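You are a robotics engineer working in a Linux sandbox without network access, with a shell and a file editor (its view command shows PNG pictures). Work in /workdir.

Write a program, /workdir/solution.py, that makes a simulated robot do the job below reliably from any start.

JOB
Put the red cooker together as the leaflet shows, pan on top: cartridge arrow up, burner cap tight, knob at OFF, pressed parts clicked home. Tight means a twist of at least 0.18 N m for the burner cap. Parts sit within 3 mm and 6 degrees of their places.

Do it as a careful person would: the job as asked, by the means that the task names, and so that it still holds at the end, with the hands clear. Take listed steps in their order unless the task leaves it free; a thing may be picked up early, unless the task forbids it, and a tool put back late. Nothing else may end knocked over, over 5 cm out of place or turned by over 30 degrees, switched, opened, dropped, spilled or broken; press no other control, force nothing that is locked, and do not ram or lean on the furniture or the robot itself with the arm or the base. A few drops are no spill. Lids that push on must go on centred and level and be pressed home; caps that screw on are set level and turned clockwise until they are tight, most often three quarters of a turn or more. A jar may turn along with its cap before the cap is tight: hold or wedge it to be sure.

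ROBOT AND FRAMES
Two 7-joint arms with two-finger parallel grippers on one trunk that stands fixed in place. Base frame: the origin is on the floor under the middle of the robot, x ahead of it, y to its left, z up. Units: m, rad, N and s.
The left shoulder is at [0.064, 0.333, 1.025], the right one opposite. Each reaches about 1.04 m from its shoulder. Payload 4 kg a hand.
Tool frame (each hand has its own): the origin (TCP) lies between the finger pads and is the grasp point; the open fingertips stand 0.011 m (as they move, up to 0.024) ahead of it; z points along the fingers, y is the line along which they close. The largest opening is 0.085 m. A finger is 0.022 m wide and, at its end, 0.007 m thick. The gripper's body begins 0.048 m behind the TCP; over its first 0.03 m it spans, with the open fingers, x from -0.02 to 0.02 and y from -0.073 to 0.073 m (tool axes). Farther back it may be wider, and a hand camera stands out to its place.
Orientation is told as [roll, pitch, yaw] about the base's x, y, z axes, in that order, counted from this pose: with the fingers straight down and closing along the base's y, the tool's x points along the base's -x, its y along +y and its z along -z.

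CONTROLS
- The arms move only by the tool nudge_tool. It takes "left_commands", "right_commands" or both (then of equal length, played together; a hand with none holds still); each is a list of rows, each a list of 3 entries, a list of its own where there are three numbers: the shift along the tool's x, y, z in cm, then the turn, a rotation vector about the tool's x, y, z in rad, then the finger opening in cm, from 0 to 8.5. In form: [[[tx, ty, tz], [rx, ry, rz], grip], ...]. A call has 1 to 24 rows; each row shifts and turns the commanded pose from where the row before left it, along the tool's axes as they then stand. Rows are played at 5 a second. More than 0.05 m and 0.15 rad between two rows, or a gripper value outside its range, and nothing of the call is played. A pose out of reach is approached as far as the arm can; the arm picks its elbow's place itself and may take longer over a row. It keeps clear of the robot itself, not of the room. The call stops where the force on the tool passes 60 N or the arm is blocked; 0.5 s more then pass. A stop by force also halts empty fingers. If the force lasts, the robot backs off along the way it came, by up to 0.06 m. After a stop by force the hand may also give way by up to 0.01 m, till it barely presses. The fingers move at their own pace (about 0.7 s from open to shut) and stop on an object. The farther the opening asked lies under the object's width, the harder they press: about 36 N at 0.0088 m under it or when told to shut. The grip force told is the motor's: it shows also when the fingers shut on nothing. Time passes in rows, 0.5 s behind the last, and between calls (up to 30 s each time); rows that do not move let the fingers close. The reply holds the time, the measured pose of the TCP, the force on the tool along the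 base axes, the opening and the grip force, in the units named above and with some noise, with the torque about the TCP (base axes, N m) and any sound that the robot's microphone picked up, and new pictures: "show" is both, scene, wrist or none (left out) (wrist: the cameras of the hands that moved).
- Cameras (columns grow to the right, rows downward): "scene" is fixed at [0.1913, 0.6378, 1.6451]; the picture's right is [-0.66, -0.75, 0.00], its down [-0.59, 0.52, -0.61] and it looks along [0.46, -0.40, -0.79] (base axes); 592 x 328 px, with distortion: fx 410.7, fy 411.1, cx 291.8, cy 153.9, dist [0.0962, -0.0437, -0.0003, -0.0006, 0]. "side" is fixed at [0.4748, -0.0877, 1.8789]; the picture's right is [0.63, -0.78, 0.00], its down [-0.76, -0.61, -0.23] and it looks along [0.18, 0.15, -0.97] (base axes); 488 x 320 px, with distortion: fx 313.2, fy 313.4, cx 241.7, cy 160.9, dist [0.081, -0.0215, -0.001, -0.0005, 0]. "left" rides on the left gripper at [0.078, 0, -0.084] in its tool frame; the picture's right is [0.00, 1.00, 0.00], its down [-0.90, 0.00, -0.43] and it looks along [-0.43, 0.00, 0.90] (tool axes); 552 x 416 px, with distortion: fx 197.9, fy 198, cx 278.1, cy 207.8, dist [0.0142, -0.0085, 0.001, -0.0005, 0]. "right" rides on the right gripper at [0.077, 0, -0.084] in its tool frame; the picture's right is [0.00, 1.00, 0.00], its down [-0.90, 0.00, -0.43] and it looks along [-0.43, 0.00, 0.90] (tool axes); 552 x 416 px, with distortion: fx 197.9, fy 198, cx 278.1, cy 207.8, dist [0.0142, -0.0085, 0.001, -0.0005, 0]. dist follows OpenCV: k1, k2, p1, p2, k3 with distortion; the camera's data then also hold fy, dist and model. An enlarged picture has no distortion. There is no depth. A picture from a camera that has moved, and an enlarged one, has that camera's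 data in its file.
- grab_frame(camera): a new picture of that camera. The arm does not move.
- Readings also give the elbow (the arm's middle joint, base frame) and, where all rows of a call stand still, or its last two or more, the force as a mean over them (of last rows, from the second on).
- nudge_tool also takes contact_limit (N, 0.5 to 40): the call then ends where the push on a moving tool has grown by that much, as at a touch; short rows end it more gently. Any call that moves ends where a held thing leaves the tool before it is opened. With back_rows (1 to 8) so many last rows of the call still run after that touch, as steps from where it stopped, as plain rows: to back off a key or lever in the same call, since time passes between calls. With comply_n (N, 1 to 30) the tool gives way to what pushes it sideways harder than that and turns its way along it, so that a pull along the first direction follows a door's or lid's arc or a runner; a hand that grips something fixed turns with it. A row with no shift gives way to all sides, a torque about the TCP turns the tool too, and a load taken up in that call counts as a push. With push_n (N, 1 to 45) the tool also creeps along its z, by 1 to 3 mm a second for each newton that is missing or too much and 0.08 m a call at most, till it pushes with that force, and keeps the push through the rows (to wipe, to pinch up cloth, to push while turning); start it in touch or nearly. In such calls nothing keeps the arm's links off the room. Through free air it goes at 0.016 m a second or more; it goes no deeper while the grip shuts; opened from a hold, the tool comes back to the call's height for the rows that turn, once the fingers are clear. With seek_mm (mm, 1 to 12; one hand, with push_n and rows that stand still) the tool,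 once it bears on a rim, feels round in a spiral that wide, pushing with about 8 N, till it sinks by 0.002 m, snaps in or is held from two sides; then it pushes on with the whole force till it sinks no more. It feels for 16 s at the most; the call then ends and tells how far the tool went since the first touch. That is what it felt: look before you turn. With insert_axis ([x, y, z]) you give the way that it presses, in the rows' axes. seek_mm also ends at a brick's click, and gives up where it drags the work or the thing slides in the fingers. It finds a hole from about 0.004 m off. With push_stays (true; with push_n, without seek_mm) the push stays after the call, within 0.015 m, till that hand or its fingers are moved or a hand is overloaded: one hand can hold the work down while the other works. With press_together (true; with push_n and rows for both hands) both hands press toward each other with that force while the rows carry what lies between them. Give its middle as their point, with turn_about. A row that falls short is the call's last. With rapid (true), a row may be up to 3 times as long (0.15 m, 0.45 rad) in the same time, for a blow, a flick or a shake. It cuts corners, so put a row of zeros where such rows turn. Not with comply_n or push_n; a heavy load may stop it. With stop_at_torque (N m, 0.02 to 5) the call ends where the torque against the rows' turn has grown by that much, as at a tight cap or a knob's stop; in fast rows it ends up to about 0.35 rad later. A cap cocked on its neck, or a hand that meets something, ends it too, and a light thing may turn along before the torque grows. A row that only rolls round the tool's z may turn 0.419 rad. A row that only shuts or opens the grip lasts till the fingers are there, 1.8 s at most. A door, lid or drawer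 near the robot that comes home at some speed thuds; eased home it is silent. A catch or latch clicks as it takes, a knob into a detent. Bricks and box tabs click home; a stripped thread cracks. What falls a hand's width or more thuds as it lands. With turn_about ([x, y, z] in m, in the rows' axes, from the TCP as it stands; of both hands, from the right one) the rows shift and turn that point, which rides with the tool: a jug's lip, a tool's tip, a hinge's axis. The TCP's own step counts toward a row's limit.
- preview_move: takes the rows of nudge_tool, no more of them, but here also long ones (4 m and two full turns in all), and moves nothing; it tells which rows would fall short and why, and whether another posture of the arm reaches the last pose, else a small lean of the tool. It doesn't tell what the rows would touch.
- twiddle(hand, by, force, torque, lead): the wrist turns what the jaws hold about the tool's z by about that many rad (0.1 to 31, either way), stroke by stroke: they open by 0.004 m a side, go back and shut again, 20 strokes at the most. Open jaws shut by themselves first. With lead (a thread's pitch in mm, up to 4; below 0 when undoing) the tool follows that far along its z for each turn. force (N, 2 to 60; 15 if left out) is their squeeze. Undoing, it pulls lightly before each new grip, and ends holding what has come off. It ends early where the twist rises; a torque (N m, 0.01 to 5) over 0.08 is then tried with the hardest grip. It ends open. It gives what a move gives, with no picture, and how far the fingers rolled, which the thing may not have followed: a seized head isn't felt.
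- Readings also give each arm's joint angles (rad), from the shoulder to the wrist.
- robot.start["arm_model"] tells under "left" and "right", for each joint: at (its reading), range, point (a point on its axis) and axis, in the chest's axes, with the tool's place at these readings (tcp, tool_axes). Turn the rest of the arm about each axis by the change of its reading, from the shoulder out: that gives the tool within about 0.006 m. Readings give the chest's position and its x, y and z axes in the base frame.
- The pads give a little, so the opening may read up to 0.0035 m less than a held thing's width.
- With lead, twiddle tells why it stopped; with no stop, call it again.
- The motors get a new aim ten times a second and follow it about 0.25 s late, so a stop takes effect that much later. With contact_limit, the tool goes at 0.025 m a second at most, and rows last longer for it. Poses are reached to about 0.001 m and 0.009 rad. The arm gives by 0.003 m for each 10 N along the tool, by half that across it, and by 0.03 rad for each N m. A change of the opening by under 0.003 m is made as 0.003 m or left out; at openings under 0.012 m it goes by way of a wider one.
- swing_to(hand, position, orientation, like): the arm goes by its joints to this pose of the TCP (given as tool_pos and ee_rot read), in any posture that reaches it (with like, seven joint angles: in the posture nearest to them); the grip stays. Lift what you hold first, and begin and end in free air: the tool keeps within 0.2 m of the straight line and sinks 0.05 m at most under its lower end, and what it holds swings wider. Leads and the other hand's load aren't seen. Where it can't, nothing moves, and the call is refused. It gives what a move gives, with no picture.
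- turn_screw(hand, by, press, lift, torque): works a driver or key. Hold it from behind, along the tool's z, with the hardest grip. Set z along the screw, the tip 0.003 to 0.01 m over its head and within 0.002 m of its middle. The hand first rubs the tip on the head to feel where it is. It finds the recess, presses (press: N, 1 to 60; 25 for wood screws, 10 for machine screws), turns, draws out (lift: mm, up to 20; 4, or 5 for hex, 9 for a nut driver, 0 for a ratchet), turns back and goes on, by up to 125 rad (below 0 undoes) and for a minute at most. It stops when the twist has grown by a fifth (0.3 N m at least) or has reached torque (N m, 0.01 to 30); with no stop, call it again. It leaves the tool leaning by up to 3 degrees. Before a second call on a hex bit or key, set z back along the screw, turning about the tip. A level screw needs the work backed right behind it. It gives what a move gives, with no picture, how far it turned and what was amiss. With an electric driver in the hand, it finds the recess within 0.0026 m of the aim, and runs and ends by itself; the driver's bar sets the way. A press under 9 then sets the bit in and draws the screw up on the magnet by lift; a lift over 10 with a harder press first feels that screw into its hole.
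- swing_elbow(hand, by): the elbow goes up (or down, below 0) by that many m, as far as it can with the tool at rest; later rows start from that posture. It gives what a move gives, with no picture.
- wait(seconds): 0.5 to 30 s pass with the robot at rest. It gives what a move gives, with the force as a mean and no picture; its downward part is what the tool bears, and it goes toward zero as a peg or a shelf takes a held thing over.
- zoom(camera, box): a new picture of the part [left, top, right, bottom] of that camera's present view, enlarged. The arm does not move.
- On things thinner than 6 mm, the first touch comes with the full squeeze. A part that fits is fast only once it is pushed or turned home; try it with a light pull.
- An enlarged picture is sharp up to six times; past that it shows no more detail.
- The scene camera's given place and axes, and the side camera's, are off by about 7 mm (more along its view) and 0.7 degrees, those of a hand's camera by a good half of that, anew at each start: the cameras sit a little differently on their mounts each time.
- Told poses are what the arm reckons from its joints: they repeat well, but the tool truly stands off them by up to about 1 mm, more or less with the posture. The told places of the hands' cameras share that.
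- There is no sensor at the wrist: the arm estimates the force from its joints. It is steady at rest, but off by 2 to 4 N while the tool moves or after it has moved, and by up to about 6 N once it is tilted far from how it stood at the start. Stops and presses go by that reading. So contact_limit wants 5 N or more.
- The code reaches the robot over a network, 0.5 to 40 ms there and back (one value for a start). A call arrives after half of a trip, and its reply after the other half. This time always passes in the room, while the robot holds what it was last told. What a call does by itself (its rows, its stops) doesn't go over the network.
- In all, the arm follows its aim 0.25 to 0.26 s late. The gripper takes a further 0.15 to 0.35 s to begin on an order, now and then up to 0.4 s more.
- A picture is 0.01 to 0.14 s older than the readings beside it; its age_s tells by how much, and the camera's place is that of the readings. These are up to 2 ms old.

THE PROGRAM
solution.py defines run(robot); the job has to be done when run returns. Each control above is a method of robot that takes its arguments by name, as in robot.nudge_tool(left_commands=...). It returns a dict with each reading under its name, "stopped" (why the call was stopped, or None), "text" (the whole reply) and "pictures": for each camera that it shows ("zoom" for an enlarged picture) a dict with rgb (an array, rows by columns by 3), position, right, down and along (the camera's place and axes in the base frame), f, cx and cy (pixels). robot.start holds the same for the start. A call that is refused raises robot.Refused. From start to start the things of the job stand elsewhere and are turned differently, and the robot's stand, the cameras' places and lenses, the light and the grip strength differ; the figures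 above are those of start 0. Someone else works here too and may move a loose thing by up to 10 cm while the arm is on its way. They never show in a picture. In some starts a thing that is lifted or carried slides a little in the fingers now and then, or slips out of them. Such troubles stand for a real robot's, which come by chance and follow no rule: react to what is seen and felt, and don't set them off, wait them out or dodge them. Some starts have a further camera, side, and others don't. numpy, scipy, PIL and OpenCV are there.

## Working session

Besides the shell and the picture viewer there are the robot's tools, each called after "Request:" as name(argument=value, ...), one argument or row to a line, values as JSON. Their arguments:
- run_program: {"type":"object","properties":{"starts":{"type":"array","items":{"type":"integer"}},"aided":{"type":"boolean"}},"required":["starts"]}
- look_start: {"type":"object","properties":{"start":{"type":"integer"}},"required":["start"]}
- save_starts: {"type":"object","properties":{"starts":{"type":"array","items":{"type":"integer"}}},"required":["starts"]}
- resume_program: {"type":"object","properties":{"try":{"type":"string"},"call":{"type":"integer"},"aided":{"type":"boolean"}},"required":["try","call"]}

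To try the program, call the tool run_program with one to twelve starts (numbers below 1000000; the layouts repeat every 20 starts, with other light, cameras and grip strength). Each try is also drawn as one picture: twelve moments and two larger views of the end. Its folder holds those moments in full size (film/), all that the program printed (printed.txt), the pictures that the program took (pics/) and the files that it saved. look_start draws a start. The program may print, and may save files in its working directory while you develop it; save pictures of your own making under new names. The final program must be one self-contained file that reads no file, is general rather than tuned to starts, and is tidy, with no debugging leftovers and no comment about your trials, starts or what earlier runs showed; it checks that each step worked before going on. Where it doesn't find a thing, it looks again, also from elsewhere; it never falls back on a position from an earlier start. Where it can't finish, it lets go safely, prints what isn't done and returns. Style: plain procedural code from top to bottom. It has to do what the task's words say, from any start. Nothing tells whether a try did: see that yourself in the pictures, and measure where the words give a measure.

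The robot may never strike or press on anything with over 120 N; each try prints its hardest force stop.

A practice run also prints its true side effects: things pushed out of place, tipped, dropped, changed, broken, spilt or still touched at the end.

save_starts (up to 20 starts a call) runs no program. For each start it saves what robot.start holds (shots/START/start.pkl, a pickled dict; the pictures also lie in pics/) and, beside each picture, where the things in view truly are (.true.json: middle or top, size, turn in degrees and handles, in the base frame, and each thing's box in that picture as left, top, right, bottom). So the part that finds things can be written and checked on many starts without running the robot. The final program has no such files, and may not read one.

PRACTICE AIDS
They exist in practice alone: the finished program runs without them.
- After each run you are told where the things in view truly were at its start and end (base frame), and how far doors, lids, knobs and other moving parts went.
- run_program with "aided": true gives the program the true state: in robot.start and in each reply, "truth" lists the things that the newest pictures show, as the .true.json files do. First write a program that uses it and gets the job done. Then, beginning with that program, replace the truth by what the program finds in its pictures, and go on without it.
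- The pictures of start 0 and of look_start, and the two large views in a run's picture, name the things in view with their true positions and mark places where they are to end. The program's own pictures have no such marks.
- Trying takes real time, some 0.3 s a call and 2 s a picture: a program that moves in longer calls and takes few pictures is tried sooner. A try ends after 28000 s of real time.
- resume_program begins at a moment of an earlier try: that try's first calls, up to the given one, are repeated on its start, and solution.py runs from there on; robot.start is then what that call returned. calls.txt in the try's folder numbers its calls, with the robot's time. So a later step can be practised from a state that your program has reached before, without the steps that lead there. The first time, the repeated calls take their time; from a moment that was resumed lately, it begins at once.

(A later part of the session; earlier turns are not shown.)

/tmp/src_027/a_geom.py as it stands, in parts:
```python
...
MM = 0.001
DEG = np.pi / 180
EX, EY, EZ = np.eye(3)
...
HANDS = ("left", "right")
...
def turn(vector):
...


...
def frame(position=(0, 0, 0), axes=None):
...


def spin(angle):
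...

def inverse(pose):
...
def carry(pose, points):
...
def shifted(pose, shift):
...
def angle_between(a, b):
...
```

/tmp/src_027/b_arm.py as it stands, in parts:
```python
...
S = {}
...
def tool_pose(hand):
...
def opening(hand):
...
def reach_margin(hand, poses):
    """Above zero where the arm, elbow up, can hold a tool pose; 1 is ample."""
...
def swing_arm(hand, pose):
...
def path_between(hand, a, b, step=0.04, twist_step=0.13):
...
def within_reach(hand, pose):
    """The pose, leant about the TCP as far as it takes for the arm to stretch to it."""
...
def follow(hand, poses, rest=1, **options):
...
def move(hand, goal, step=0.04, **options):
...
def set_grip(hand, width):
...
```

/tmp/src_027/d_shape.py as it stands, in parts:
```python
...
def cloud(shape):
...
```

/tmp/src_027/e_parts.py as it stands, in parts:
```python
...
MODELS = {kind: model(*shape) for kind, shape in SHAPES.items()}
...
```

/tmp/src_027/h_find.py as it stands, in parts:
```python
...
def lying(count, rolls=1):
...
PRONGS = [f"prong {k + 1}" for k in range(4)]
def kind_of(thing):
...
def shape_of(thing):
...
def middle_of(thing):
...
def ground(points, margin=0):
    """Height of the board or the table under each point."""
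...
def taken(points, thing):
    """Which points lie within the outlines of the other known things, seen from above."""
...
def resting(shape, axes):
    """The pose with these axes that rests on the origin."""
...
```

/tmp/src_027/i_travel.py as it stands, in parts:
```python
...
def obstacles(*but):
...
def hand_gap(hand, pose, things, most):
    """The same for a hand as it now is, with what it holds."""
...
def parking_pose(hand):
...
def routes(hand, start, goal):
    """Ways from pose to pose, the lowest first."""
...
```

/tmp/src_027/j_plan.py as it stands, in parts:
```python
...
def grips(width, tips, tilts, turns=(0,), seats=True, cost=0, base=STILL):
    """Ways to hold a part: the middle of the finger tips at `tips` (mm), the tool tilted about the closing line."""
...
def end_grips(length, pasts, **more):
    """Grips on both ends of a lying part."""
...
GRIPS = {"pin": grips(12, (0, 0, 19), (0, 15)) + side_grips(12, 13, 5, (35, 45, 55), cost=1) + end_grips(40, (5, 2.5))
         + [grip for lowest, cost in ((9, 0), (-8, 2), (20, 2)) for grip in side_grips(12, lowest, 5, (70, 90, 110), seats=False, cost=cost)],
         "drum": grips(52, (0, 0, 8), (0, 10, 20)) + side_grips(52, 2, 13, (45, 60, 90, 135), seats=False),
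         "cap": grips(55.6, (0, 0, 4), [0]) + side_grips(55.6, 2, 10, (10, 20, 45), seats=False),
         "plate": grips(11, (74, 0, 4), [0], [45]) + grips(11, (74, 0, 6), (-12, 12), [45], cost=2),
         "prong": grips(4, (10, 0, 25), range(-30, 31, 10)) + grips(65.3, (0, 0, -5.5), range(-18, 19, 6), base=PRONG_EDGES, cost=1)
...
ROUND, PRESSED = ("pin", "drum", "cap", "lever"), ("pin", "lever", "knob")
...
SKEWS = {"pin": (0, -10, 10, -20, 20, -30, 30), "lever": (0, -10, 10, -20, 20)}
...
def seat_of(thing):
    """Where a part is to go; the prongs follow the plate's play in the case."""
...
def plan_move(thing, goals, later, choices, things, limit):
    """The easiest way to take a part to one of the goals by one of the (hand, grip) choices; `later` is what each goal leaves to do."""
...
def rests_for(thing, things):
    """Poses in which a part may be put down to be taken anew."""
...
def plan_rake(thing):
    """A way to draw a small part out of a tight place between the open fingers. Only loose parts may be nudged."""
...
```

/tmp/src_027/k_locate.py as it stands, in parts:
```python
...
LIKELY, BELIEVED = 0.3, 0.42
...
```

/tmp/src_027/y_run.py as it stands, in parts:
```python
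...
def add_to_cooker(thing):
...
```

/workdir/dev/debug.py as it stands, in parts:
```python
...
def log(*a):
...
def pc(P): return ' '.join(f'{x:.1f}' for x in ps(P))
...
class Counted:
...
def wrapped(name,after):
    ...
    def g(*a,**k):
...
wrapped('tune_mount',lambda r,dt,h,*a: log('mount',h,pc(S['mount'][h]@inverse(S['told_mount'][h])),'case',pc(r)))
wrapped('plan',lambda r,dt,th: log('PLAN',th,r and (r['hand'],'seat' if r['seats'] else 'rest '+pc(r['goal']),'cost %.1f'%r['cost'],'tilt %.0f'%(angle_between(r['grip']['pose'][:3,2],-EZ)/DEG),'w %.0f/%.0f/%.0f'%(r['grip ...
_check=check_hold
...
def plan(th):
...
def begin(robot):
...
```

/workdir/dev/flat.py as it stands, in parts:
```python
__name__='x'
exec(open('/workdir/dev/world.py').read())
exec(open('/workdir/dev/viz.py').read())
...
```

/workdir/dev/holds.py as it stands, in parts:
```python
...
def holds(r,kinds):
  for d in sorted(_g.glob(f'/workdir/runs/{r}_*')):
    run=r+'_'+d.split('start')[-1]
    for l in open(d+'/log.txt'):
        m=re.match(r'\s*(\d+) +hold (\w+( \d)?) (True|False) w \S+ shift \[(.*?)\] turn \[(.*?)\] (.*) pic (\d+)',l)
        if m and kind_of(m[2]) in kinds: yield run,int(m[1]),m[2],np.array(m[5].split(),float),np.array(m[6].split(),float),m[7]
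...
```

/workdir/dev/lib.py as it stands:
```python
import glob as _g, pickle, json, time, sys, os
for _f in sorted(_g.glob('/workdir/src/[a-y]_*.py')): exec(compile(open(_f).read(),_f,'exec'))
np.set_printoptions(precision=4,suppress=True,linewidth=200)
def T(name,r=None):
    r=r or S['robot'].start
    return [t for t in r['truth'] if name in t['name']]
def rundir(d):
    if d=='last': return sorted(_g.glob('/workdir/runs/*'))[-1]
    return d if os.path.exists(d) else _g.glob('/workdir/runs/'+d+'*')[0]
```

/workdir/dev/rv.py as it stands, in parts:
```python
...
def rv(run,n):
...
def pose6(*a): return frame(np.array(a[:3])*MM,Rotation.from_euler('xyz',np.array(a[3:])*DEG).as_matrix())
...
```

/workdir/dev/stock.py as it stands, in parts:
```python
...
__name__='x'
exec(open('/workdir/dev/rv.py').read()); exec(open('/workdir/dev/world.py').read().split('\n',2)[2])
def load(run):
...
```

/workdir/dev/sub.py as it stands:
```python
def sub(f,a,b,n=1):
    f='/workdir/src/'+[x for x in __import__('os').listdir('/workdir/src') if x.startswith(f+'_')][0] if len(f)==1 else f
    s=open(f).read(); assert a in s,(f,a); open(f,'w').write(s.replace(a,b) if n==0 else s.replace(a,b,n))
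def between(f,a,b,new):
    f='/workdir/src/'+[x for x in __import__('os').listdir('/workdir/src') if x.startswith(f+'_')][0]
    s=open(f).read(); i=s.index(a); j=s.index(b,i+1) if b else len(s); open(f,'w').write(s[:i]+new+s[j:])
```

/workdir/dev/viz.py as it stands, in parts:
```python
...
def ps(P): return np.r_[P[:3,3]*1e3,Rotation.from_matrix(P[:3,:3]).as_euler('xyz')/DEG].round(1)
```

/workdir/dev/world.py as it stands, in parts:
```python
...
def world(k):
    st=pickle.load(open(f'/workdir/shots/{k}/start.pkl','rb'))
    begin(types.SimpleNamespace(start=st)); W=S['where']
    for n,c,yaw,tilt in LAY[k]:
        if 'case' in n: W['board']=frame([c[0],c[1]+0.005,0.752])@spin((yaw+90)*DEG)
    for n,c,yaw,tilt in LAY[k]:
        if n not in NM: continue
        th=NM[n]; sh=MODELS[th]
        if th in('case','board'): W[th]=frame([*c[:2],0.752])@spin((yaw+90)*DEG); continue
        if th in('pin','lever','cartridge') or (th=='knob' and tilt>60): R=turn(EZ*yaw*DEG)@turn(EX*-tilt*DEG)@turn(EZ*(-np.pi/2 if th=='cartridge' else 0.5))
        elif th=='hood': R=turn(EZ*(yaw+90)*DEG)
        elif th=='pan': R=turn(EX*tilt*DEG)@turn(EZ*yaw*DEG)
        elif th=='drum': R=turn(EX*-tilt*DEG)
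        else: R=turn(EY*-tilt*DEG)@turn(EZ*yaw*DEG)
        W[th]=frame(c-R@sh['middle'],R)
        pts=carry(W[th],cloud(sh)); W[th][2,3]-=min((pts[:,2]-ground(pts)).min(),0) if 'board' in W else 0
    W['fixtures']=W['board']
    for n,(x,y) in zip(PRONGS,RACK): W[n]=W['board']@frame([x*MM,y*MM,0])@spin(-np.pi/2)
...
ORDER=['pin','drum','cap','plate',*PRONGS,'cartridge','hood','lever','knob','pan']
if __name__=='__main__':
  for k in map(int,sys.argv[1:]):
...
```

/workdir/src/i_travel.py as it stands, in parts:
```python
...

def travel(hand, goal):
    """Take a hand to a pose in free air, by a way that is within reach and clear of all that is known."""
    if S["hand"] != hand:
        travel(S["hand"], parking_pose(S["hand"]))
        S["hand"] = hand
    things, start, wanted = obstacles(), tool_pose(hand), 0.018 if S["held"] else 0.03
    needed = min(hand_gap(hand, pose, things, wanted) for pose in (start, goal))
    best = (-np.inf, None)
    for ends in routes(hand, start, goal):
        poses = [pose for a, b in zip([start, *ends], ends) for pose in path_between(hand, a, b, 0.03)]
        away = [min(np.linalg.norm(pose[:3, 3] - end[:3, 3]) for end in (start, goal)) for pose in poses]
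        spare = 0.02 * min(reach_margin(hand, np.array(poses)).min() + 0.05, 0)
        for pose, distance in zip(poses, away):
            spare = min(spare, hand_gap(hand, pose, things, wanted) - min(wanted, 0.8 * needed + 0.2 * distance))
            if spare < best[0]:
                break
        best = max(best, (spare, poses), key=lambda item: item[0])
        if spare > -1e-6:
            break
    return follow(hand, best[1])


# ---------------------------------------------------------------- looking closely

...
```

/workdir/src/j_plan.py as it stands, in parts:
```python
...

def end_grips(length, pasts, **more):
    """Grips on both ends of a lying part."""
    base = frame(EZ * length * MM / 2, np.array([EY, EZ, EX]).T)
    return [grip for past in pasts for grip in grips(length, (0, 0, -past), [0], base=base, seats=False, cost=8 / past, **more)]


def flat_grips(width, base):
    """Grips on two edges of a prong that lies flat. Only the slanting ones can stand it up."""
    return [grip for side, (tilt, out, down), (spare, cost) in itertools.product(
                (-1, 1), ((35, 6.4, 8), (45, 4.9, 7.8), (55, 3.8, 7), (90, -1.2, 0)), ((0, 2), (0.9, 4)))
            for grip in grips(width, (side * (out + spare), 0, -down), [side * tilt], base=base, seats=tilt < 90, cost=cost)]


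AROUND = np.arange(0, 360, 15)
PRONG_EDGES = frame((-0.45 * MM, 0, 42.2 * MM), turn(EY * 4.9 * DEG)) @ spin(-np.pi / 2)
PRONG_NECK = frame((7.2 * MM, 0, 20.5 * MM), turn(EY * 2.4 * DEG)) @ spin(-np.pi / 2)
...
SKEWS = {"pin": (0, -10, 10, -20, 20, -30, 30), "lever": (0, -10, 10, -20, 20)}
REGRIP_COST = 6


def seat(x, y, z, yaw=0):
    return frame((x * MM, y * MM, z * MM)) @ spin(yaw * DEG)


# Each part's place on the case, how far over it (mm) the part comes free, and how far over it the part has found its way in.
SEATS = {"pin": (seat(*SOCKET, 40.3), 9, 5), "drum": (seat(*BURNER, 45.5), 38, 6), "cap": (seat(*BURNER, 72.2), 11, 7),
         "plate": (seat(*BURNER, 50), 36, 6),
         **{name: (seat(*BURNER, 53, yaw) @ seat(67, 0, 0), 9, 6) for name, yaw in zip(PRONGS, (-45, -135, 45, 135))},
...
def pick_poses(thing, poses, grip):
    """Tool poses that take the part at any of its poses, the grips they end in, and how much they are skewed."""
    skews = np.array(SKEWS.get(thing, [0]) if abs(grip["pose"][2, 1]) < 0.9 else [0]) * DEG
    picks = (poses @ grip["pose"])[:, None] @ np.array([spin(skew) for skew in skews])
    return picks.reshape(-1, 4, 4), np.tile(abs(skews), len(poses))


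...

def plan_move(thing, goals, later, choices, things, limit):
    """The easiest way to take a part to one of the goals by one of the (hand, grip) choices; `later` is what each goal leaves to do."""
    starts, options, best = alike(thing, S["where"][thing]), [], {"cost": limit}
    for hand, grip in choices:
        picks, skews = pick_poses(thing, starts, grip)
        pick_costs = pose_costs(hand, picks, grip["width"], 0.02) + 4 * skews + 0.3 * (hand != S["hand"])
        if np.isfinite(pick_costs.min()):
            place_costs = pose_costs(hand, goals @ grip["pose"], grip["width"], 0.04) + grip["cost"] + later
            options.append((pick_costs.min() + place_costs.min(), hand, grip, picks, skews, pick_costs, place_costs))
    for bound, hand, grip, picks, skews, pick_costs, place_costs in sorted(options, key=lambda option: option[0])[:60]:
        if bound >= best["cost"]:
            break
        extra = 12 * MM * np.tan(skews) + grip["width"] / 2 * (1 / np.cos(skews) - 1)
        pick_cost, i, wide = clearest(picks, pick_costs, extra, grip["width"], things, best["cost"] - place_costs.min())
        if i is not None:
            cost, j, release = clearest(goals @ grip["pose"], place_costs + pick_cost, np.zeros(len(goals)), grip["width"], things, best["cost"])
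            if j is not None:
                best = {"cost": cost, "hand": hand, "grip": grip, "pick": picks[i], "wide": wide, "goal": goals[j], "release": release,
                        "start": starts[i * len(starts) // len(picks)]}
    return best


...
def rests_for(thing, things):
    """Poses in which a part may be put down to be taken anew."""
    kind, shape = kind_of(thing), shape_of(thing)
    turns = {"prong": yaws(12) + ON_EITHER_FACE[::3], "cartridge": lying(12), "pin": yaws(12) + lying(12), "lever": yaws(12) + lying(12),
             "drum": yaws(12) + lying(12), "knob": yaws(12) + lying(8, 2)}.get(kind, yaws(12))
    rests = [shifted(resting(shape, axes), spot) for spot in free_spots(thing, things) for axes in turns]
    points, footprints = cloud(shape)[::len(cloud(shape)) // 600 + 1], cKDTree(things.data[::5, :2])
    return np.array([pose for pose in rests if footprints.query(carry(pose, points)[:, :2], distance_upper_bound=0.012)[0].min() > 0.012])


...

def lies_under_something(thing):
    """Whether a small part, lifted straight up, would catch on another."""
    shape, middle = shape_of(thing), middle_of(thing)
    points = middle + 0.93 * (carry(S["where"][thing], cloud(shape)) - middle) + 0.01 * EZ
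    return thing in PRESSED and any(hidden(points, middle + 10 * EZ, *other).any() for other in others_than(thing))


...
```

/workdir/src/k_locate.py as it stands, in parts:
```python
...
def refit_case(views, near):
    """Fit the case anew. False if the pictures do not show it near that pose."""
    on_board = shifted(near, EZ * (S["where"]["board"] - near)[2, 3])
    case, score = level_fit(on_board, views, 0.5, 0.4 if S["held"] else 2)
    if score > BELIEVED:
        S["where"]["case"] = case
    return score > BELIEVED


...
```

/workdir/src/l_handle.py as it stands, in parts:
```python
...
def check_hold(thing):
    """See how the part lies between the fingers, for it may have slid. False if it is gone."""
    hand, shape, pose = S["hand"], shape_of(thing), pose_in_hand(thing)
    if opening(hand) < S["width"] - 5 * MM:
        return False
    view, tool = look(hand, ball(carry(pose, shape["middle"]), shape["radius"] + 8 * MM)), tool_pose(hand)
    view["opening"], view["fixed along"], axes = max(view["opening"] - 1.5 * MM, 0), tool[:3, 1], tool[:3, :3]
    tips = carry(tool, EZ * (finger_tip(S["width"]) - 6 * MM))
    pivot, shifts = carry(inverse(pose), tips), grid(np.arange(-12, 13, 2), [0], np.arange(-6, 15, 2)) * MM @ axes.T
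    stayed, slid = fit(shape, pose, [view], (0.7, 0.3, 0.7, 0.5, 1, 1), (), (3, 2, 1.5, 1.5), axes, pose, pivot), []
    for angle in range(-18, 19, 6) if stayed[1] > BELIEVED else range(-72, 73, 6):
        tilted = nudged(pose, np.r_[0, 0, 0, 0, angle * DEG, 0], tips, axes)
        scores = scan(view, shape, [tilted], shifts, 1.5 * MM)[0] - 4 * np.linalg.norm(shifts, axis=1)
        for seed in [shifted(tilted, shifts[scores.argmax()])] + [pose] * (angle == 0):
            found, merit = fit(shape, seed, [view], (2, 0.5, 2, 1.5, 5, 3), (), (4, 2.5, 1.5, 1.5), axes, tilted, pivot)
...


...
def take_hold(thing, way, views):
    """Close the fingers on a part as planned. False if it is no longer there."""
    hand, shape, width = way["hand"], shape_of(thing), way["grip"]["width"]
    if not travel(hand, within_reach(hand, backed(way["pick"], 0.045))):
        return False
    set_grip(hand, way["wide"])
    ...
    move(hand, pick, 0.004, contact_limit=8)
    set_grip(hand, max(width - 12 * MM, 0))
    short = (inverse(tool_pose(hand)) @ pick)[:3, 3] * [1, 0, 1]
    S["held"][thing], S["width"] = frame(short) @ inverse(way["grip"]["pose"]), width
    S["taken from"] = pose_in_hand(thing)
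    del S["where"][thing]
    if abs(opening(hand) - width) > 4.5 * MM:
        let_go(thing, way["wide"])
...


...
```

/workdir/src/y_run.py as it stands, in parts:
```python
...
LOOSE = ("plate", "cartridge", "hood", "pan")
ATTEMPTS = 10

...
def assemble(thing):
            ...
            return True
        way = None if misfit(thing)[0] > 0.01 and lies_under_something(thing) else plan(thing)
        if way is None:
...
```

View /workdir/v/a.jpg

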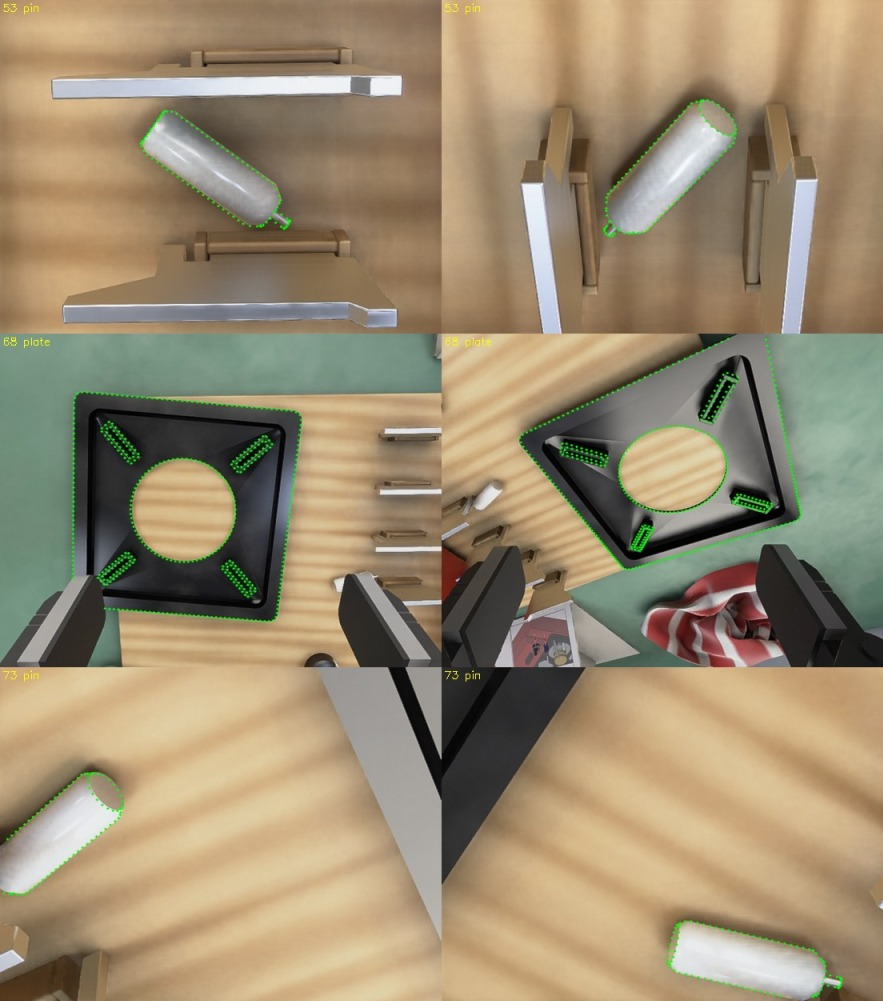

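```bash
cd /workdir; python3 - <<'E'
exec(open('dev/sub.py').read())
between('i','def travel(hand, goal):','# ---------------------------------------------------------------- looking closely','''def route_to(hand, goal):
    """The poses of a way through free air that is within reach and clear of all that is known."""
    things, start, wanted = obstacles(), tool_pose(hand), 0.018 if S["held"] else 0.03
    needed = min(hand_gap(hand, pose, things, wanted) for pose in (start, goal))
    best = (-np.inf, None)
    for ends in routes(hand, start, goal):
        poses = [pose for a, b in zip([start, *ends], ends) for pose in path_between(hand, a, b, 0.03)]
        away = [min(np.linalg.norm(pose[:3, 3] - end[:3, 3]) for end in (start, goal)) for pose in poses]
        spare = 0.02 * min(reach_margin(hand, np.array(poses)).min() + 0.05, 0)
        for pose, distance in zip(poses, away):
            spare = min(spare, hand_gap(hand, pose, things, wanted) - min(wanted, 0.8 * needed + 0.2 * distance))
            if spare < best[0]:
                break
        best = max(best, (spare, poses), key=lambda item: item[0])
        if spare > -1e-6:
            break
    return best[1]


def unwind(hand):
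    """The arm picks its own posture, and may turn its wrist inside out or to an end. If so, rise and swing it back."""
    roll, bend, twist = S["read"][hand + "_joint angles"][4:]
    if bend > -0.9 and max(abs(roll), abs(twist)) < 3:
        return False
    pose, parked = tool_pose(hand), parking_pose(hand)
    move(hand, within_reach(hand, shifted(pose @ spin(-0.15 * twist), EZ * (parked - pose)[2, 3])))
    if (parked - tool_pose(hand))[2, 3] < 0.08:
        swing_arm(hand, parked)
    return True


def travel(hand, goal):
    """Take a hand to a pose in free air, after parking the other. True if it gets there."""
    if S["hand"] != hand:
        travel(S["hand"], parking_pose(S["hand"]))
        S["hand"] = hand
    arrived = follow(hand, route_to(hand, goal))
    return follow(hand, route_to(hand, goal)) if unwind(hand) else arrived


''')
sub('l','range(-18, 19, 6) if stayed[1] > BELIEVED else range(-72, 73, 6)','range(-72, 73, 6) if thing in PRESSED and stayed[1] < BELIEVED else range(-18, 19, 6)')
E
cat dev/build.py; ls runs/027_start247/state_* | head -3; python3 dev/build.py "dict(stop='drum', state='/workdir/runs/027_start247/'+'STATE')" >/dev/null; W=150 dev/lg 027_247 72 104 | cut -c1-150
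```

```text
import glob,sys
# build.py            -> final ; build.py "dict(stop='drum')" -> with harness
s=''.join(open(f).read() for f in sorted(glob.glob('/workdir/src/[a-y]_*.py')))
if len(sys.argv)>1: s+='\nCONF='+sys.argv[1]+'\n'+open('/workdir/dev/debug.py').read()
open('/workdir/solution.py','w').write(s); compile(s,'solution.py','exec'); print(len(s.split('\n')),'lines')
runs/027_start247/state_1017.pkl
runs/027_start247/state_1050.pkl
runs/027_start247/state_106.pkl
 75 best pin 641.3 329.9 758.0 91.3 -88.0 -121.2 |case -46.0 288.2 6.7 91.4 -88.0 -121.6 0.73 0.45 1s pic 4
 75 PLAN pin ('left', 'seat', 'cost 2.5', 'tilt 45', 'w 12/28/28', 'lean 45') 0s
 84 took pin True w 11.5 t=169
 85 {cl14} F [0.1 0.6 1.2] w 11.5 | 
 86 hold pin True w 11.5 shift [-0.1 -0. 0.2] turn [0.1 0.1 0.5] 0.45 0.45 pic 5
 89 hold pin True w 11.5 shift [0.1 0. 0. ] turn [-0. 0.2 0. ] 0.44 0.44 pic 6
 91 case True moved 0.3 -1.4 0.7 -0.0 -0.0 -0.0 to [688.8 40.5 752. ] 0.67 pic 7
 95 {cl6} F [-1. 1.5 1.5] w 11.5 | row 7 : TOUCH
 95 NOTE touch pin 0.7
 96 {cl20} F [-2.5 3.7 2.2] w 11.5 | heard: snap row 6 : TOUCH
 96 NOTE fastened pin True -0.7
 103 {} F [-0.5 0. 1.4] w 85.2 | 
 103 TRAVEL FAILED left 626.1 89.4 909.5 -163.5 -5.7 -83.4
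```

```bash
cd /workdir; cat >> dev/debug.py <<'E'
wrapped('unwind',lambda r,dt,h: r and log('  UNWOUND',h,S['read'][h+'_joint angles'],pc(tool_pose(h))))
E
python3 dev/build.py "dict(stop='cap', state='/workdir/runs/027_start247/state_106.pkl')"
```

```text
1963 lines
```

Request:
resume_program(
  try="027_start247",
  call=106,
)

```text
start 247: the program ran to its end; ended at 262 s after 35 calls; force stops 0; side effects: none; picture: runs/028_start247/film.png
truly, at the start (base frame, m): red cooker case middle [0.689, 0.042, 0.794], turned -90.0 degrees; burner drum middle [0.565, 0.499, 0.765], turned 64.0 degrees; square drip plate middle [0.766, 0.458, 0.759], turned -144.0 degrees; pan prong middle [0.818, 0.253, 0.777], turned -90.0 degrees; pan prong middle [0.773, 0.253, 0.777], turned -90.0 degrees; pan prong middle [0.728, 0.253, 0.777], turned -90.0 degrees; pan prong middle [0.683, 0.253, 0.777], turned -90.0 degrees; short orange cartridge middle [0.604, -0.216, 0.786], turned -180.0 degrees; cartridge hood middle [0.762, -0.215, 0.783], turned 71.0 degrees; little custard pan middle [0.737, -0.401, 0.801], turned 15.0 degrees; spark pin middle [0.624, 0.269, 0.758], turned -91.0 degrees; burner cap middle [0.534, 0.383, 0.76], turned 39.0 degrees; pointer knob middle [0.489, 0.247, 0.756], turned 97.0 degrees; lever grip middle [0.645, 0.231, 0.761], turned 155.0 degrees
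truly, at the end (base frame, m): red cooker case middle [0.689, 0.042, 0.794], turned -90.0 degrees; burner drum middle [0.688, 0.097, 0.811], turned 121.0 degrees; square drip plate middle [0.766, 0.458, 0.759], turned -144.0 degrees; pan prong middle [0.818, 0.253, 0.777], turned -90.0 degrees; pan prong middle [0.773, 0.253, 0.777], turned -90.0 degrees; pan prong middle [0.728, 0.253, 0.777], turned -90.0 degrees; pan prong middle [0.683, 0.253, 0.777], turned -90.0 degrees; short orange cartridge middle [0.604, -0.216, 0.786], turned -180.0 degrees; cartridge hood middle [0.762, -0.215, 0.783], turned 71.0 degrees; little custard pan middle [0.737, -0.401, 0.801], turned 15.0 degrees; spark pin middle [0.652, 0.096, 0.812], turned -122.0 degrees; burner cap middle [0.534, 0.383, 0.76], turned 39.0 degrees; pointer knob middle [0.489, 0.247, 0.756], turned 97.0 degrees; lever grip middle [0.645, 0.231, 0.761], turned 155.0 degrees; cooker board middle [0.689, 0.047, 0.763], turned -90.0 degrees; cooker leaflet middle [0.977, -0.019, 0.873], turned -87.0 degrees
[]
```

```bash
cd /workdir; W=170 dev/lg 028_247 | head -14; dev/jt 028_247 left 107 114; grep -A14 "swing_to" runs/028_start247/replies.txt | tail -5 | cut -c1-200
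```

```text
 108 {} F [1.2 1.2 0.8] w 85.2 | 
 110 UNWOUND left [-0.508, 0.325, 0.019, 1.356, -0.012, 1.457, 0.531] 449.9 550.3 1079.8 179.9 -0.4 -0.2
 114 best drum 565.1 498.2 751.8 -0.1 -0.1 3.4 |case -121.8 457.1 -0.1 -0.1 -0.1 3.1 0.79 1s pic 1
 114 PLAN drum ('left', 'seat', 'cost 0.0', 'tilt 0', 'w 52/68/68', 'lean 0') 0s
 122 took drum True w 52.1 t=237
 123 {cl14} F [0.1 0.7 0.2] w 52.1 | 
 124 hold drum True w 52.1 shift [-0. 0. -0.3] turn [-0.5 0.5 -0. ] 0.71 0.71 pic 2
 126 hold drum True w 52.1 shift [-0.1 0. -0. ] turn [-0.1 -0.1 -0. ] 0.63 0.63 pic 3
 128 case True moved -0.8 -0.4 -0.0 -0.0 0.0 0.0 to [688. 41.2 751.9] 0.79 pic 4
 132 {cl6} F [ 0. -0.9 2.2] w 52.1 | row 17 : TOUCH
 132 NOTE touch drum 0.5
 132 NOTE fastened drum None 0.5
 141 best drum 687.2 97.0 797.5 -0.9 -0.5 -153.4 |case -0.5 55.8 45.7 -0.9 -0.5 -153.6 0.79 1s pic 5
 141 case True moved 0.6 0.1 -0.0 -0.0 0.0 -0.0 to [688.6 41.4 751.8] 0.80 pic 6
107  [-0.017 1.251 -1.597 1.283 -1.557 -1.688 2.806] [0.6333 0.0783 0.91] [-0.295 0.103 2.209] el [0.4571 0.3489 1.1629]
108  [-0.45 1.482 -1.965 1.536 -1.484 -1.941 3.061] [0.6024 0.2816 0.8895] [-0.154 0.044 2.162] el [0.4308 0.525 1.0681]
109  [-0.44 0.955 -1.709 1.138 -1.951 -1.854 2.864] [0.603 0.2814 1.0807] [-0.119 0.108 2.622] el [0.3621 0.486 1.273]
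110 swing_to [-0.508 0.325 0.019 1.356 -0.012 1.457 0.531] [0.4499 0.5503 1.0798] [0.002 0.007 3.138] el [0.1749 0.4 1.424]
111  [-0.424 0.71 -0.216 1.433 0.162 1.014 1.22] [0.5729 0.4863 0.8702] [-0.002 0.004 2.095] el [0.307 0.448 1.3442]
113  [-0.347 0.93 0.243 1.023 -0.316 1.443 -0.454] [0.5856 0.5367 0.8637] [-0.01 -0.257 -2.093] el [0.3761 0.4499 1.2749]
right_tool_pos: [0.4486, -0.5003, 1.0788]
right_ee_rot: [-0.002, 0.004, 3.14]
right_contact_force: [1.5, 0.9, 0.8]
right_wrist_torque: [-0.21, 0.17, 0.03]
right_width: 0.0852
```

```bash
cd /workdir; python3 - <<'E'
exec(open('dev/sub.py').read())
sub('j','''def end_grips(length, pasts, **more):
    """Grips on both ends of a lying part."""
    base = frame(EZ * length * MM / 2, np.array([EY, EZ, EX]).T)
    return [grip for past in pasts for grip in grips(length, (0, 0, -past), [0], base=base, seats=False, cost=8 / past, **more)]
''','''def end_grips(length, pasts, **more):
    """Grips on both ends of a lying part."""
    base = frame(EZ * length * MM / 2, LENGTHWISE)
    return [grip for past in pasts for grip in grips(length, (0, 0, -past), [0], base=base, seats=False, cost=8 / past, **more)]


def corner_grips(kind, slant):
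    """Grips on a lying part from corner to corner, if friction can hold it so."""
    axes = LENGTHWISE @ turn(EZ * slant * DEG)
    corners = MODELS[kind]["corners"] @ axes
    low, high = (corners[abs(corners[:, 1] - end) < 0.3 * MM].mean(0) for end in np.sort(corners[:, 1])[[0, -1]])
    askew, width, _ = abs(high - low) / MM
    found = grips(width, (0, 0, -4), (-26, -13, 0, 13, 26), base=frame(axes @ (low + high) / 2, axes), seats=False, cost=askew / 3)
    return found if askew < min(0.55 * width, 20) else []
''')
sub('j','''AROUND = np.arange(0, 360, 15)
''','''AROUND, LENGTHWISE = np.arange(0, 360, 15), np.array([EY, EZ, EX]).T
''')
sub('j','''REGRIP_COST = 6
''','''REGRIP_COST = 6


def spare_grips(kind):
    """Second-rate grips for tight places: the usual ones off centre or less deep, and those from corner to corner."""
    step, shallow = (22 if kind == "cartridge" else 5) * MM, (0 if kind == "prong" else 2.5) * MM
    found = [{**grip, "pose": grip["pose"] @ frame((k * step, 0, -back)), "cost": grip["cost"] + 2 * abs(k) + back / MM}
             for grip in GRIPS[kind] for k in (-1, 0, 1) for back in {0, shallow}]
    return found + [grip for slant in range(-60, 61, 10) if kind in SKEWS for grip in corner_grips(kind, slant)]
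''')
sub('j','if abs(grip["pose"][2, 1]) < 0.9 else [0]','if abs(grip["pose"][2, 1]) < 0.1 else [0]')
sub('j','def plan_move(thing, goals, later, choices, things, limit):','def plan_move(thing, goals, later, choices, things, limit, tries=60):')
sub('j','key=lambda option: option[0])[:60]:','key=lambda option: option[0])[:tries]:')
sub('j','"cartridge": lying(12),','"cartridge": lying(12, 6),')
sub('j','''def lies_under_something(thing):''','''def plan_shift(thing):
    """Any way at all to take a part out of a tight place and put it down in the open."""
    things, choices = obstacles(thing), list(itertools.product(HANDS, spare_grips(kind_of(thing))))
    rests = rests_for(thing, things)
    found = plan_move(thing, rests, 0, choices, things, 60, len(choices)) if len(rests) else {}
    return {**found, "seats": False} if "hand" in found else None


def lies_under_something(thing):''')
sub('y','else plan(thing)','else plan(thing) or plan_shift(thing)')
sub('y','ATTEMPTS = 10','ATTEMPTS = 14')
sub('l','''    S["held"][thing], S["width"] = frame(short) @ inverse(way["grip"]["pose"]), width''','''    S["held"][thing], S["width"] = frame(short) @ inverse(way["grip"]["pose"]), min(width, opening(hand) + MM)''')
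E
cat >> dev/debug.py <<'E'
wrapped('plan_shift',lambda r,dt,th: log('SHIFT',th,r and (r['hand'],'rest '+pc(r['goal']),'cost %.1f'%r['cost'],'w %.0f/%.0f/%.0f'%(r['grip']['width']*1e3,r['wide']*1e3,r['release']*1e3),'pick',pc(r['pick'])),f'{dt:.0f}s'))
E
cat > /tmp/t.py <<'E'
exec(open('/workdir/dev/rv.py').read())
import types
for run,n,th in (('027_243',454,'lever'),('027_243',470,'lever'),('027_246',78,'pin'),('027_246',97,'pin'),('027_246',508,'cartridge'),('027_246',572,'lever'),('026_249',53,'pin'),('025_226',118,'pin'),('025_226',157,'pin')):
    k=int(run[4:])%20; begin(types.SimpleNamespace(start=pickle.load(open(f'/workdir/shots/{k}/start.pkl','rb'))))
    rv(run,n)
    l=[l for l in open('/workdir/runs/'+run.replace('_','_start')+'/log.txt') if l.startswith('%4d best %s'%(n,th))][-1]
    S['where'][th]=pose6(*map(float,l.split()[3:9])); t=time.time(); r=plan_shift(th)
    print(run,n,th,r and (r['hand'],'cost %.1f'%r['cost'],'gripcost %.1f'%r['grip']['cost'],'w %.0f/%.0f'%(r['grip']['width']*1e3,r['wide']*1e3),ps(r['pick']).round(0),ps(r['goal']).round(0)),'%.0fs'%(time.time()-t),flush=True)
E
python3 /tmp/t.py
```

```text
027_243 454 lever ('left', 'cost 1.9', 'gripcost 1.4', 'w 30/46', array([505., 307., 768., 172.,  -0.,  -6.]), array([646., 381., 761.,  30., -90.,   0.])) 1s
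027_243 470 lever ('right', 'cost 2.1', 'gripcost 0.8', 'w 24/40', array([496., 334., 763., 178., -49.,   3.]), array([560., 258., 761., -90., -90.,   0.])) 1s
027_246 78 pin None 1s
027_246 97 pin ('left', 'cost 5.2', 'gripcost 2.5', 'w 12/44', array([869., 227., 767., 175., -22.,  -1.]), array([803., 347., 758., -60., -90.,   0.])) 1s
027_246 508 cartridge ('right', 'cost 3.1', 'gripcost 2.5', 'w 65/81', array([ 673., -125.,  824.,  177.,   43.,  -97.]), array([ 534., -261.,  785.,   30.,   90.,    0.])) 1s
027_246 572 lever ('left', 'cost 4.0', 'gripcost 4.0', 'w 24/40', array([511.,  84., 768., 178.,   0.,  -1.]), array([685., 365., 762.,   0., -90.,   0.])) 1s
026_249 53 pin None 6s
025_226 118 pin ('left', 'cost 15.7', 'gripcost 7.7', 'w 40/47', array([847., 241., 779., 179., -15., -37.]), array([604., 336., 758.,   0., -90.,   0.])) 1s
025_226 157 pin ('left', 'cost 6.0', 'gripcost 3.6', 'w 40/51', array([888., 159., 764., 180., -30., -29.]), array([604., 336., 758.,   0., -90.,   0.])) 0s
```

```bash
cd /workdir; python3 - <<'E'
exec(open('dev/sub.py').read())
between('j','def corner_grips(','def flat_grips','''def corner_grips(kind, slant):
    """Grips on a lying round part from corner to corner. It may swing into line, and is then held by its least width."""
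    axes = LENGTHWISE @ turn(EZ * slant * DEG)
    corners, least = MODELS[kind]["corners"] @ axes, np.ptp(MODELS[kind]["corners"][:, 0])
    low, high = (corners[abs(corners[:, 1] - end) < 0.3 * MM].mean(0) for end in np.sort(corners[:, 1])[[0, -1]])
    (askew, width, _), base = abs(high - low) / MM, frame(axes @ (low + high) / 2, axes)
    return [{**grip, "least": least} for aside in (-3, 0, 3)
            for grip in grips(width, (aside, 0, -3.5), (-26, -13, 0, 13, 26), base=base, seats=False, cost=askew / 3 + abs(aside))]


''')
sub('j','range(-60, 61, 10) if kind in SKEWS','range(-60, 61, 6) if kind in SKEWS')
sub('l','''    hand, shape, width = way["hand"], shape_of(thing), way["grip"]["width"]
    if not travel''','''    hand, shape, width = way["hand"], shape_of(thing), way["grip"]["width"]
    least = way["grip"].get("least", width)
    if not travel''')
sub('l','set_grip(hand, max(width - 12 * MM, 0))','set_grip(hand, max(least - 12 * MM, 0))')
sub('l','min(width, opening(hand) + MM)','min(least, opening(hand) + MM)')
sub('l','if abs(opening(hand) - width) > 4.5 * MM:','if not least - 4.5 * MM < opening(hand) < width + 4.5 * MM:')
E
python3 /tmp/t.py
```

```text
027_243 454 lever ('left', 'cost 1.9', 'gripcost 1.4', 'w 30/46', array([505., 307., 769., 172.,  -0.,  -6.]), array([646., 381., 761.,  30., -90.,   0.])) 2s
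027_243 470 lever ('right', 'cost 2.1', 'gripcost 0.8', 'w 24/40', array([496., 334., 763., 178., -49.,   3.]), array([560., 258., 761., -90., -90.,   0.])) 1s
027_246 78 pin None 1s
027_246 97 pin ('left', 'cost 5.2', 'gripcost 2.5', 'w 12/44', array([869., 227., 767., 175., -22.,  -1.]), array([803., 347., 758., -60., -90.,   0.])) 1s
027_246 508 cartridge ('right', 'cost 3.1', 'gripcost 2.5', 'w 65/81', array([ 673., -125.,  824.,  177.,   43.,  -97.]), array([ 534., -261.,  785.,   30.,   90.,    0.])) 1s
027_246 572 lever ('left', 'cost 3.0', 'gripcost 3.0', 'w 24/40', array([513.,  84., 768., 178.,   0.,  -1.]), array([685., 365., 762.,   0., -90.,   0.])) 1s
026_249 53 pin ('left', 'cost 10.6', 'gripcost 9.3', 'w 36/47', array([ 692.,  338.,  778., -180.,   -0.,   -0.]), array([614., 454., 758.,   0., -90.,   0.])) 7s
025_226 118 pin ('left', 'cost 1.9', 'gripcost 0.2', 'w 40/56', array([ 853.,  236.,  778., -176.,   17.,  149.]), array([604., 336., 758.,   0., -90.,   0.])) 1s
025_226 157 pin ('left', 'cost 5.5', 'gripcost 3.0', 'w 40/51', array([887., 160., 765., 176., -30., -22.]), array([604., 336., 758.,   0., -90.,   0.])) 1s
```

```bash
cd /workdir; python3 - <<'E'
exec(open('dev/sub.py').read())
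sub('k','''    if score > BELIEVED:
        S["where"][thing] = pose
    if len(radii)''','''    if score > BELIEVED:
        points = carry(pose, shape_of(thing)["corners"])
        S["where"][thing] = shifted(pose, EZ * max((ground(points, -4 * MM) - points[:, 2]).max(), 0))
    if len(radii)''')
E
sed -i "s/; t=time.time(); r=plan_shift/; p=carry(S['where'][th],shape_of(th)['corners']); S['where'][th][2,3]+=max((ground(p,-4*MM)-p[:,2]).max(),0); t=time.time(); r=plan_shift/" /tmp/t.py; python3 /tmp/t.py | cut -c1-150
```

```text
027_243 454 lever ('left', 'cost 1.9', 'gripcost 1.4', 'w 30/46', array([505., 307., 769., 172.,  -0.,  -6.]), array([646., 381., 761.,  30., -90.,   
027_243 470 lever ('right', 'cost 2.1', 'gripcost 0.8', 'w 24/40', array([496., 334., 764., 178., -49.,   3.]), array([560., 258., 761., -90., -90.,  
027_246 78 pin ('left', 'cost 6.2', 'gripcost 3.9', 'w 39/55', array([842., 269., 777., 179., -13., -12.]), array([564., 501., 758., 180., -90.,   0.]
027_246 97 pin ('left', 'cost 2.7', 'gripcost 0.0', 'w 12/44', array([870., 227., 768., 175., -22.,  -1.]), array([803., 347., 758., -60., -90.,   0.]
027_246 508 cartridge ('right', 'cost 3.1', 'gripcost 2.5', 'w 65/81', array([ 673., -125.,  824.,  177.,   43.,  -97.]), array([ 534., -261.,  785., 
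027_246 572 lever ('right', 'cost 1.0', 'gripcost 0.2', 'w 24/40', array([505.,  84., 767., 177., -28.,   1.]), array([ 605., -310.,  762.,    0.,  -9
026_249 53 pin ('left', 'cost 10.6', 'gripcost 9.3', 'w 36/47', array([ 692.,  338.,  778., -180.,   -0.,   -0.]), array([614., 454., 758.,   0., -90.
025_226 118 pin ('left', 'cost 1.9', 'gripcost 0.2', 'w 40/56', array([ 853.,  236.,  778., -176.,   17.,  149.]), array([604., 336., 758.,   0., -90.
025_226 157 pin ('left', 'cost 5.5', 'gripcost 3.0', 'w 40/51', array([887., 160., 765., 176., -30., -22.]), array([604., 336., 758.,   0., -90.,   0.
```

```bash
cd /workdir; cat > dev/mc.py <<'E'
# mc.py seed n kinds... : random resting poses -> plan chains
exec(open('/workdir/dev/world.py').read().split("if __name__")[0])
import warnings; warnings.filterwarnings('ignore')
rng=np.random.default_rng(int(sys.argv[1]))
def rand_axes(k):
    yaw=turn(EZ*rng.uniform(0,7)); lie=yaw@turn(EY*-np.pi/2)@turn(EZ*rng.uniform(0,7))
    o={'pin':[lie],'lever':[lie,lie,lie,yaw,yaw@turn(EX*np.pi)],'drum':[yaw,lie],'knob':[yaw,lie],'cartridge':[lie],'prong':[yaw@turn(EX*np.pi/2),yaw@turn(EX*-np.pi/2)]}.get(k,[yaw])
    return o[rng.integers(len(o))]
def chain(th):
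    o=''
    for n in range(6):
        p=None if lies_under_something(th) else plan(th); tag=''
        if p is None and not lies_under_something(th): p=plan_shift(th); tag='S'
        if p is None: return False,o+('UNDER' if lies_under_something(th) else '')+('rake' if plan_rake(th) else 'NONE')
        o+=f"{tag}{p['hand'][0]}{angle_between(p['grip']['pose'][:3,2],-EZ)/DEG:.0f}c{p['cost']:.0f}>"
        S['where'][th]=p['goal']; S['hand']=p['hand']
        if p['seats']: return True,o
    return False,o+'LOOP'
if sys.argv[0].endswith('mc.py'):
  for kind in sys.argv[3:]:
    good=0; t0=time.time(); lens=[]
    for i in range(int(sys.argv[2])):
        k=int(rng.integers(20)); world(k); th=kind if kind!='prong' else PRONGS[rng.integers(4)]
        if any(t not in S['where'] for t in ORDER): world(0); k=0
        for t in ORDER[:ORDER.index(th)]: S['where'][t]=seat_of(t); add_to_cooker(t)
        things=obstacles(th); sh=shape_of(th)
        while True:
            P=shifted(resting(sh,rand_axes(kind)),np.array([rng.uniform(0.495,0.86),rng.uniform(-0.4,0.5),0]))
            pts=carry(P,cloud(sh)); g=ground(pts); P[2,3]+=(g-pts[:,2]).max(); pts=carry(P,cloud(sh))
            if ground(carry(P,sh['middle']))==g.max() and things.query(pts[:,:],distance_upper_bound=.003)[0].min()>0.002 and not taken(carry(P,[sh['middle']]),th)[0]: break
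        S['where'][th]=P; m=middle_of(th); ok,o=chain(th); good+=ok; lens.append(o.count('>'))
        if not ok: print('  ',k,th,(m*1e3).round(),'pose6(%s)'%','.join('%.1f'%x for x in np.r_[P[:3,3]*1e3,Rotation.from_matrix(P[:3,:3]).as_euler('xyz')/DEG]),o,flush=True)
    print(kind,good,'/',sys.argv[2],np.bincount(lens),'%.0fs'%(time.time()-t0),flush=True)
E
export OMP_NUM_THREADS=1; (timeout 560 python3 dev/mc.py 1 30 pin cartridge cap hood pan > /tmp/mc1.txt 2>&1 & timeout 560 python3 dev/mc.py 2 30 lever knob drum plate prong > /tmp/mc2.txt 2>&1; wait); cat /tmp/mc1.txt /tmp/mc2.txt | cut -c1-150
```

```text
   10 pin [ 661. -279.  758.] pose6(675.0,-293.2,757.9,-90.0,31.6,46.2) UNDERrake
   15 pin [ 642. -134.  758.] pose6(651.7,-117.0,758.0,-90.0,-63.0,149.8) rake
   13 pin [770. -96. 758.] pose6(785.9,-83.8,758.0,-90.0,-63.7,127.3) NONE
pin 27 / 30 [ 3  7 18  2] 143s
   1 cartridge [841. 184. 784.] pose6(828.6,250.4,784.5,-90.0,70.1,-169.7) NONE
   3 cartridge [540. 469. 784.] pose6(486.5,427.8,784.1,-90.0,81.5,-52.1) Sl90c1>Sl90c0>Sl90c0>Sl90c0>Sl90c0>Sl90c0>LOOP
   16 cartridge [623. 477. 784.] pose6(569.4,435.8,784.4,-90.0,70.9,-52.7) Sl90c2>Sl90c0>Sl90c0>Sl90c0>Sl90c0>Sl90c0>LOOP
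   17 cartridge [662. 403. 784.] pose6(713.9,445.1,784.3,-90.0,61.0,129.2) Sl90c2>Sl90c0>Sl90c0>Sl90c0>Sl90c0>Sl90c0>LOOP
   7 cartridge [679. 437. 784.] pose6(745.3,424.7,784.4,-90.0,63.9,79.3) Sl90c2>Sl90c0>Sl90c0>Sl90c0>Sl90c0>Sl90c0>LOOP
   12 cartridge [811. 423. 784.] pose6(757.6,382.2,784.0,-90.0,57.7,-52.5) Sl90c3>Sl90c0>Sl90c0>Sl90c0>Sl90c0>Sl90c0>LOOP
   8 cartridge [784. 499. 784.] pose6(836.0,541.4,784.4,90.0,64.2,-50.7) Sl90c4>Sl90c0>Sl90c0>Sl90c0>Sl90c0>Sl90c0>LOOP
cartridge 23 / 30 [1 8 5 6 4 0 6] 127s
   2 cap [832. -27. 760.] pose6(831.5,-26.7,752.0,0.0,0.0,-5.0) NONE
   0 cap [682. -67. 760.] pose6(681.8,-67.4,752.0,0.0,0.0,-29.1) NONE
cap 28 / 30 [ 2  9 17  2] 57s
   2 hood [794. 397. 783.] pose6(794.4,396.9,752.0,0.0,0.0,86.5) NONE
hood 29 / 30 [ 1 23  5  1] 15s
pan 30 / 30 [ 0 29  1] 19s
   13 lever [805. 180. 761.] pose6(806.9,191.8,761.0,90.0,-84.7,-9.0) NONE
   13 lever [810.  -6. 764.] pose6(809.7,-5.6,752.0,0.0,0.0,163.1) NONE
   8 lever [ 715. -299.  761.] pose6(717.7,-286.9,761.0,-90.0,-21.1,168.7) UNDERNONE
   1 lever [ 785. -353.  764.] pose6(784.7,-352.5,776.0,-180.0,0.0,-91.8) UNDERNONE
lever 26 / 30 [ 4  6  7 12  1] 197s
   4 knob [831.  34. 766.] pose6(830.6,34.0,752.0,0.0,0.0,-117.8) NONE
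   9 knob [ 822. -217.  768.] pose6(819.2,-203.2,768.0,-90.0,-24.3,-167.5) rake
   4 knob [803.  65. 766.] pose6(803.3,65.1,752.0,0.0,0.0,-37.0) NONE
   7 knob [ 767. -378.  768.] pose6(769.8,-364.3,768.0,-90.0,-68.9,168.9) UNDERNONE
   6 knob [ 822. -241.  768.] pose6(834.9,-237.3,767.9,-90.0,-83.8,106.1) rake
   17 knob [835. 160. 768.] pose6(848.9,158.6,768.0,90.0,25.1,-95.4) NONE
knob 24 / 30 [ 6 14  9  1] 109s
   13 drum [833. 143. 778.] pose6(819.7,143.7,778.0,90.0,-0.1,85.0) rake
   15 drum [825. -42. 778.] pose6(812.5,-37.0,778.0,90.0,-69.0,68.3) NONE
   11 drum [ 737. -254.  778.] pose6(750.2,-254.6,777.7,90.0,53.2,-90.9) rake
   12 drum [ 604. -388.  766.] pose6(605.9,-375.0,766.0,90.0,22.7,-10.4) NONE
   3 drum [840. 130. 778.] pose6(841.3,143.3,778.0,90.0,-45.4,-7.0) rake
   16 drum [550.   7. 778.] pose6(554.6,-5.1,777.8,90.0,15.0,-158.8) rake
   5 drum [ 604. -281.  778.] pose6(617.3,-280.8,778.0,-90.0,-21.2,90.7) rake
   10 drum [817. -37. 778.] pose6(804.9,-40.9,778.0,-90.0,-88.9,-71.2) NONE
   5 drum [844.  -1. 765.] pose6(844.4,-0.7,752.0,0.0,0.0,-47.8) rake
   19 drum [ 812. -196.  778.] pose6(799.3,-197.9,778.0,-90.0,-87.8,-80.5) rake
   6 drum [820. -75. 765.] pose6(819.9,-75.0,752.0,0.0,0.0,78.8) NONE
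drum 19 / 30 [11 15  4] 45s
plate 30 / 30 [ 0 30] 7s
   0 prong 2 [580. 213. 754.] pose6(557.2,202.3,754.0,90.0,0.0,114.2) NONE
   11 prong 3 [825. 477. 754.] pose6(801.2,485.4,754.0,-90.0,0.0,-108.9) rake
   10 prong 3 [824. 157. 754.] pose6(846.5,146.7,754.0,-90.0,0.0,66.3) NONE
   16 prong 2 [587. 277. 754.] pose6(563.8,286.0,754.0,-90.0,0.0,-111.2) NONE
   19 prong 2 [821.  51. 754.] pose6(819.8,75.5,754.0,90.0,0.0,1.8) NONE
   7 prong 3 [ 849. -386.  754.] pose6(872.0,-376.6,754.0,90.0,0.0,-67.7) NONE
   16 prong 4 [554. 228. 754.] pose6(569.6,208.9,754.0,-90.0,0.0,39.0) rake
   18 prong 3 [839. 408. 754.] pose6(818.0,421.4,754.0,90.0,0.0,57.6) rake
   3 prong 3 [805. 148. 754.] pose6(788.8,129.1,754.0,90.0,0.0,139.7) NONE
prong 21 / 30 [ 9  0 12  9] 118s
```

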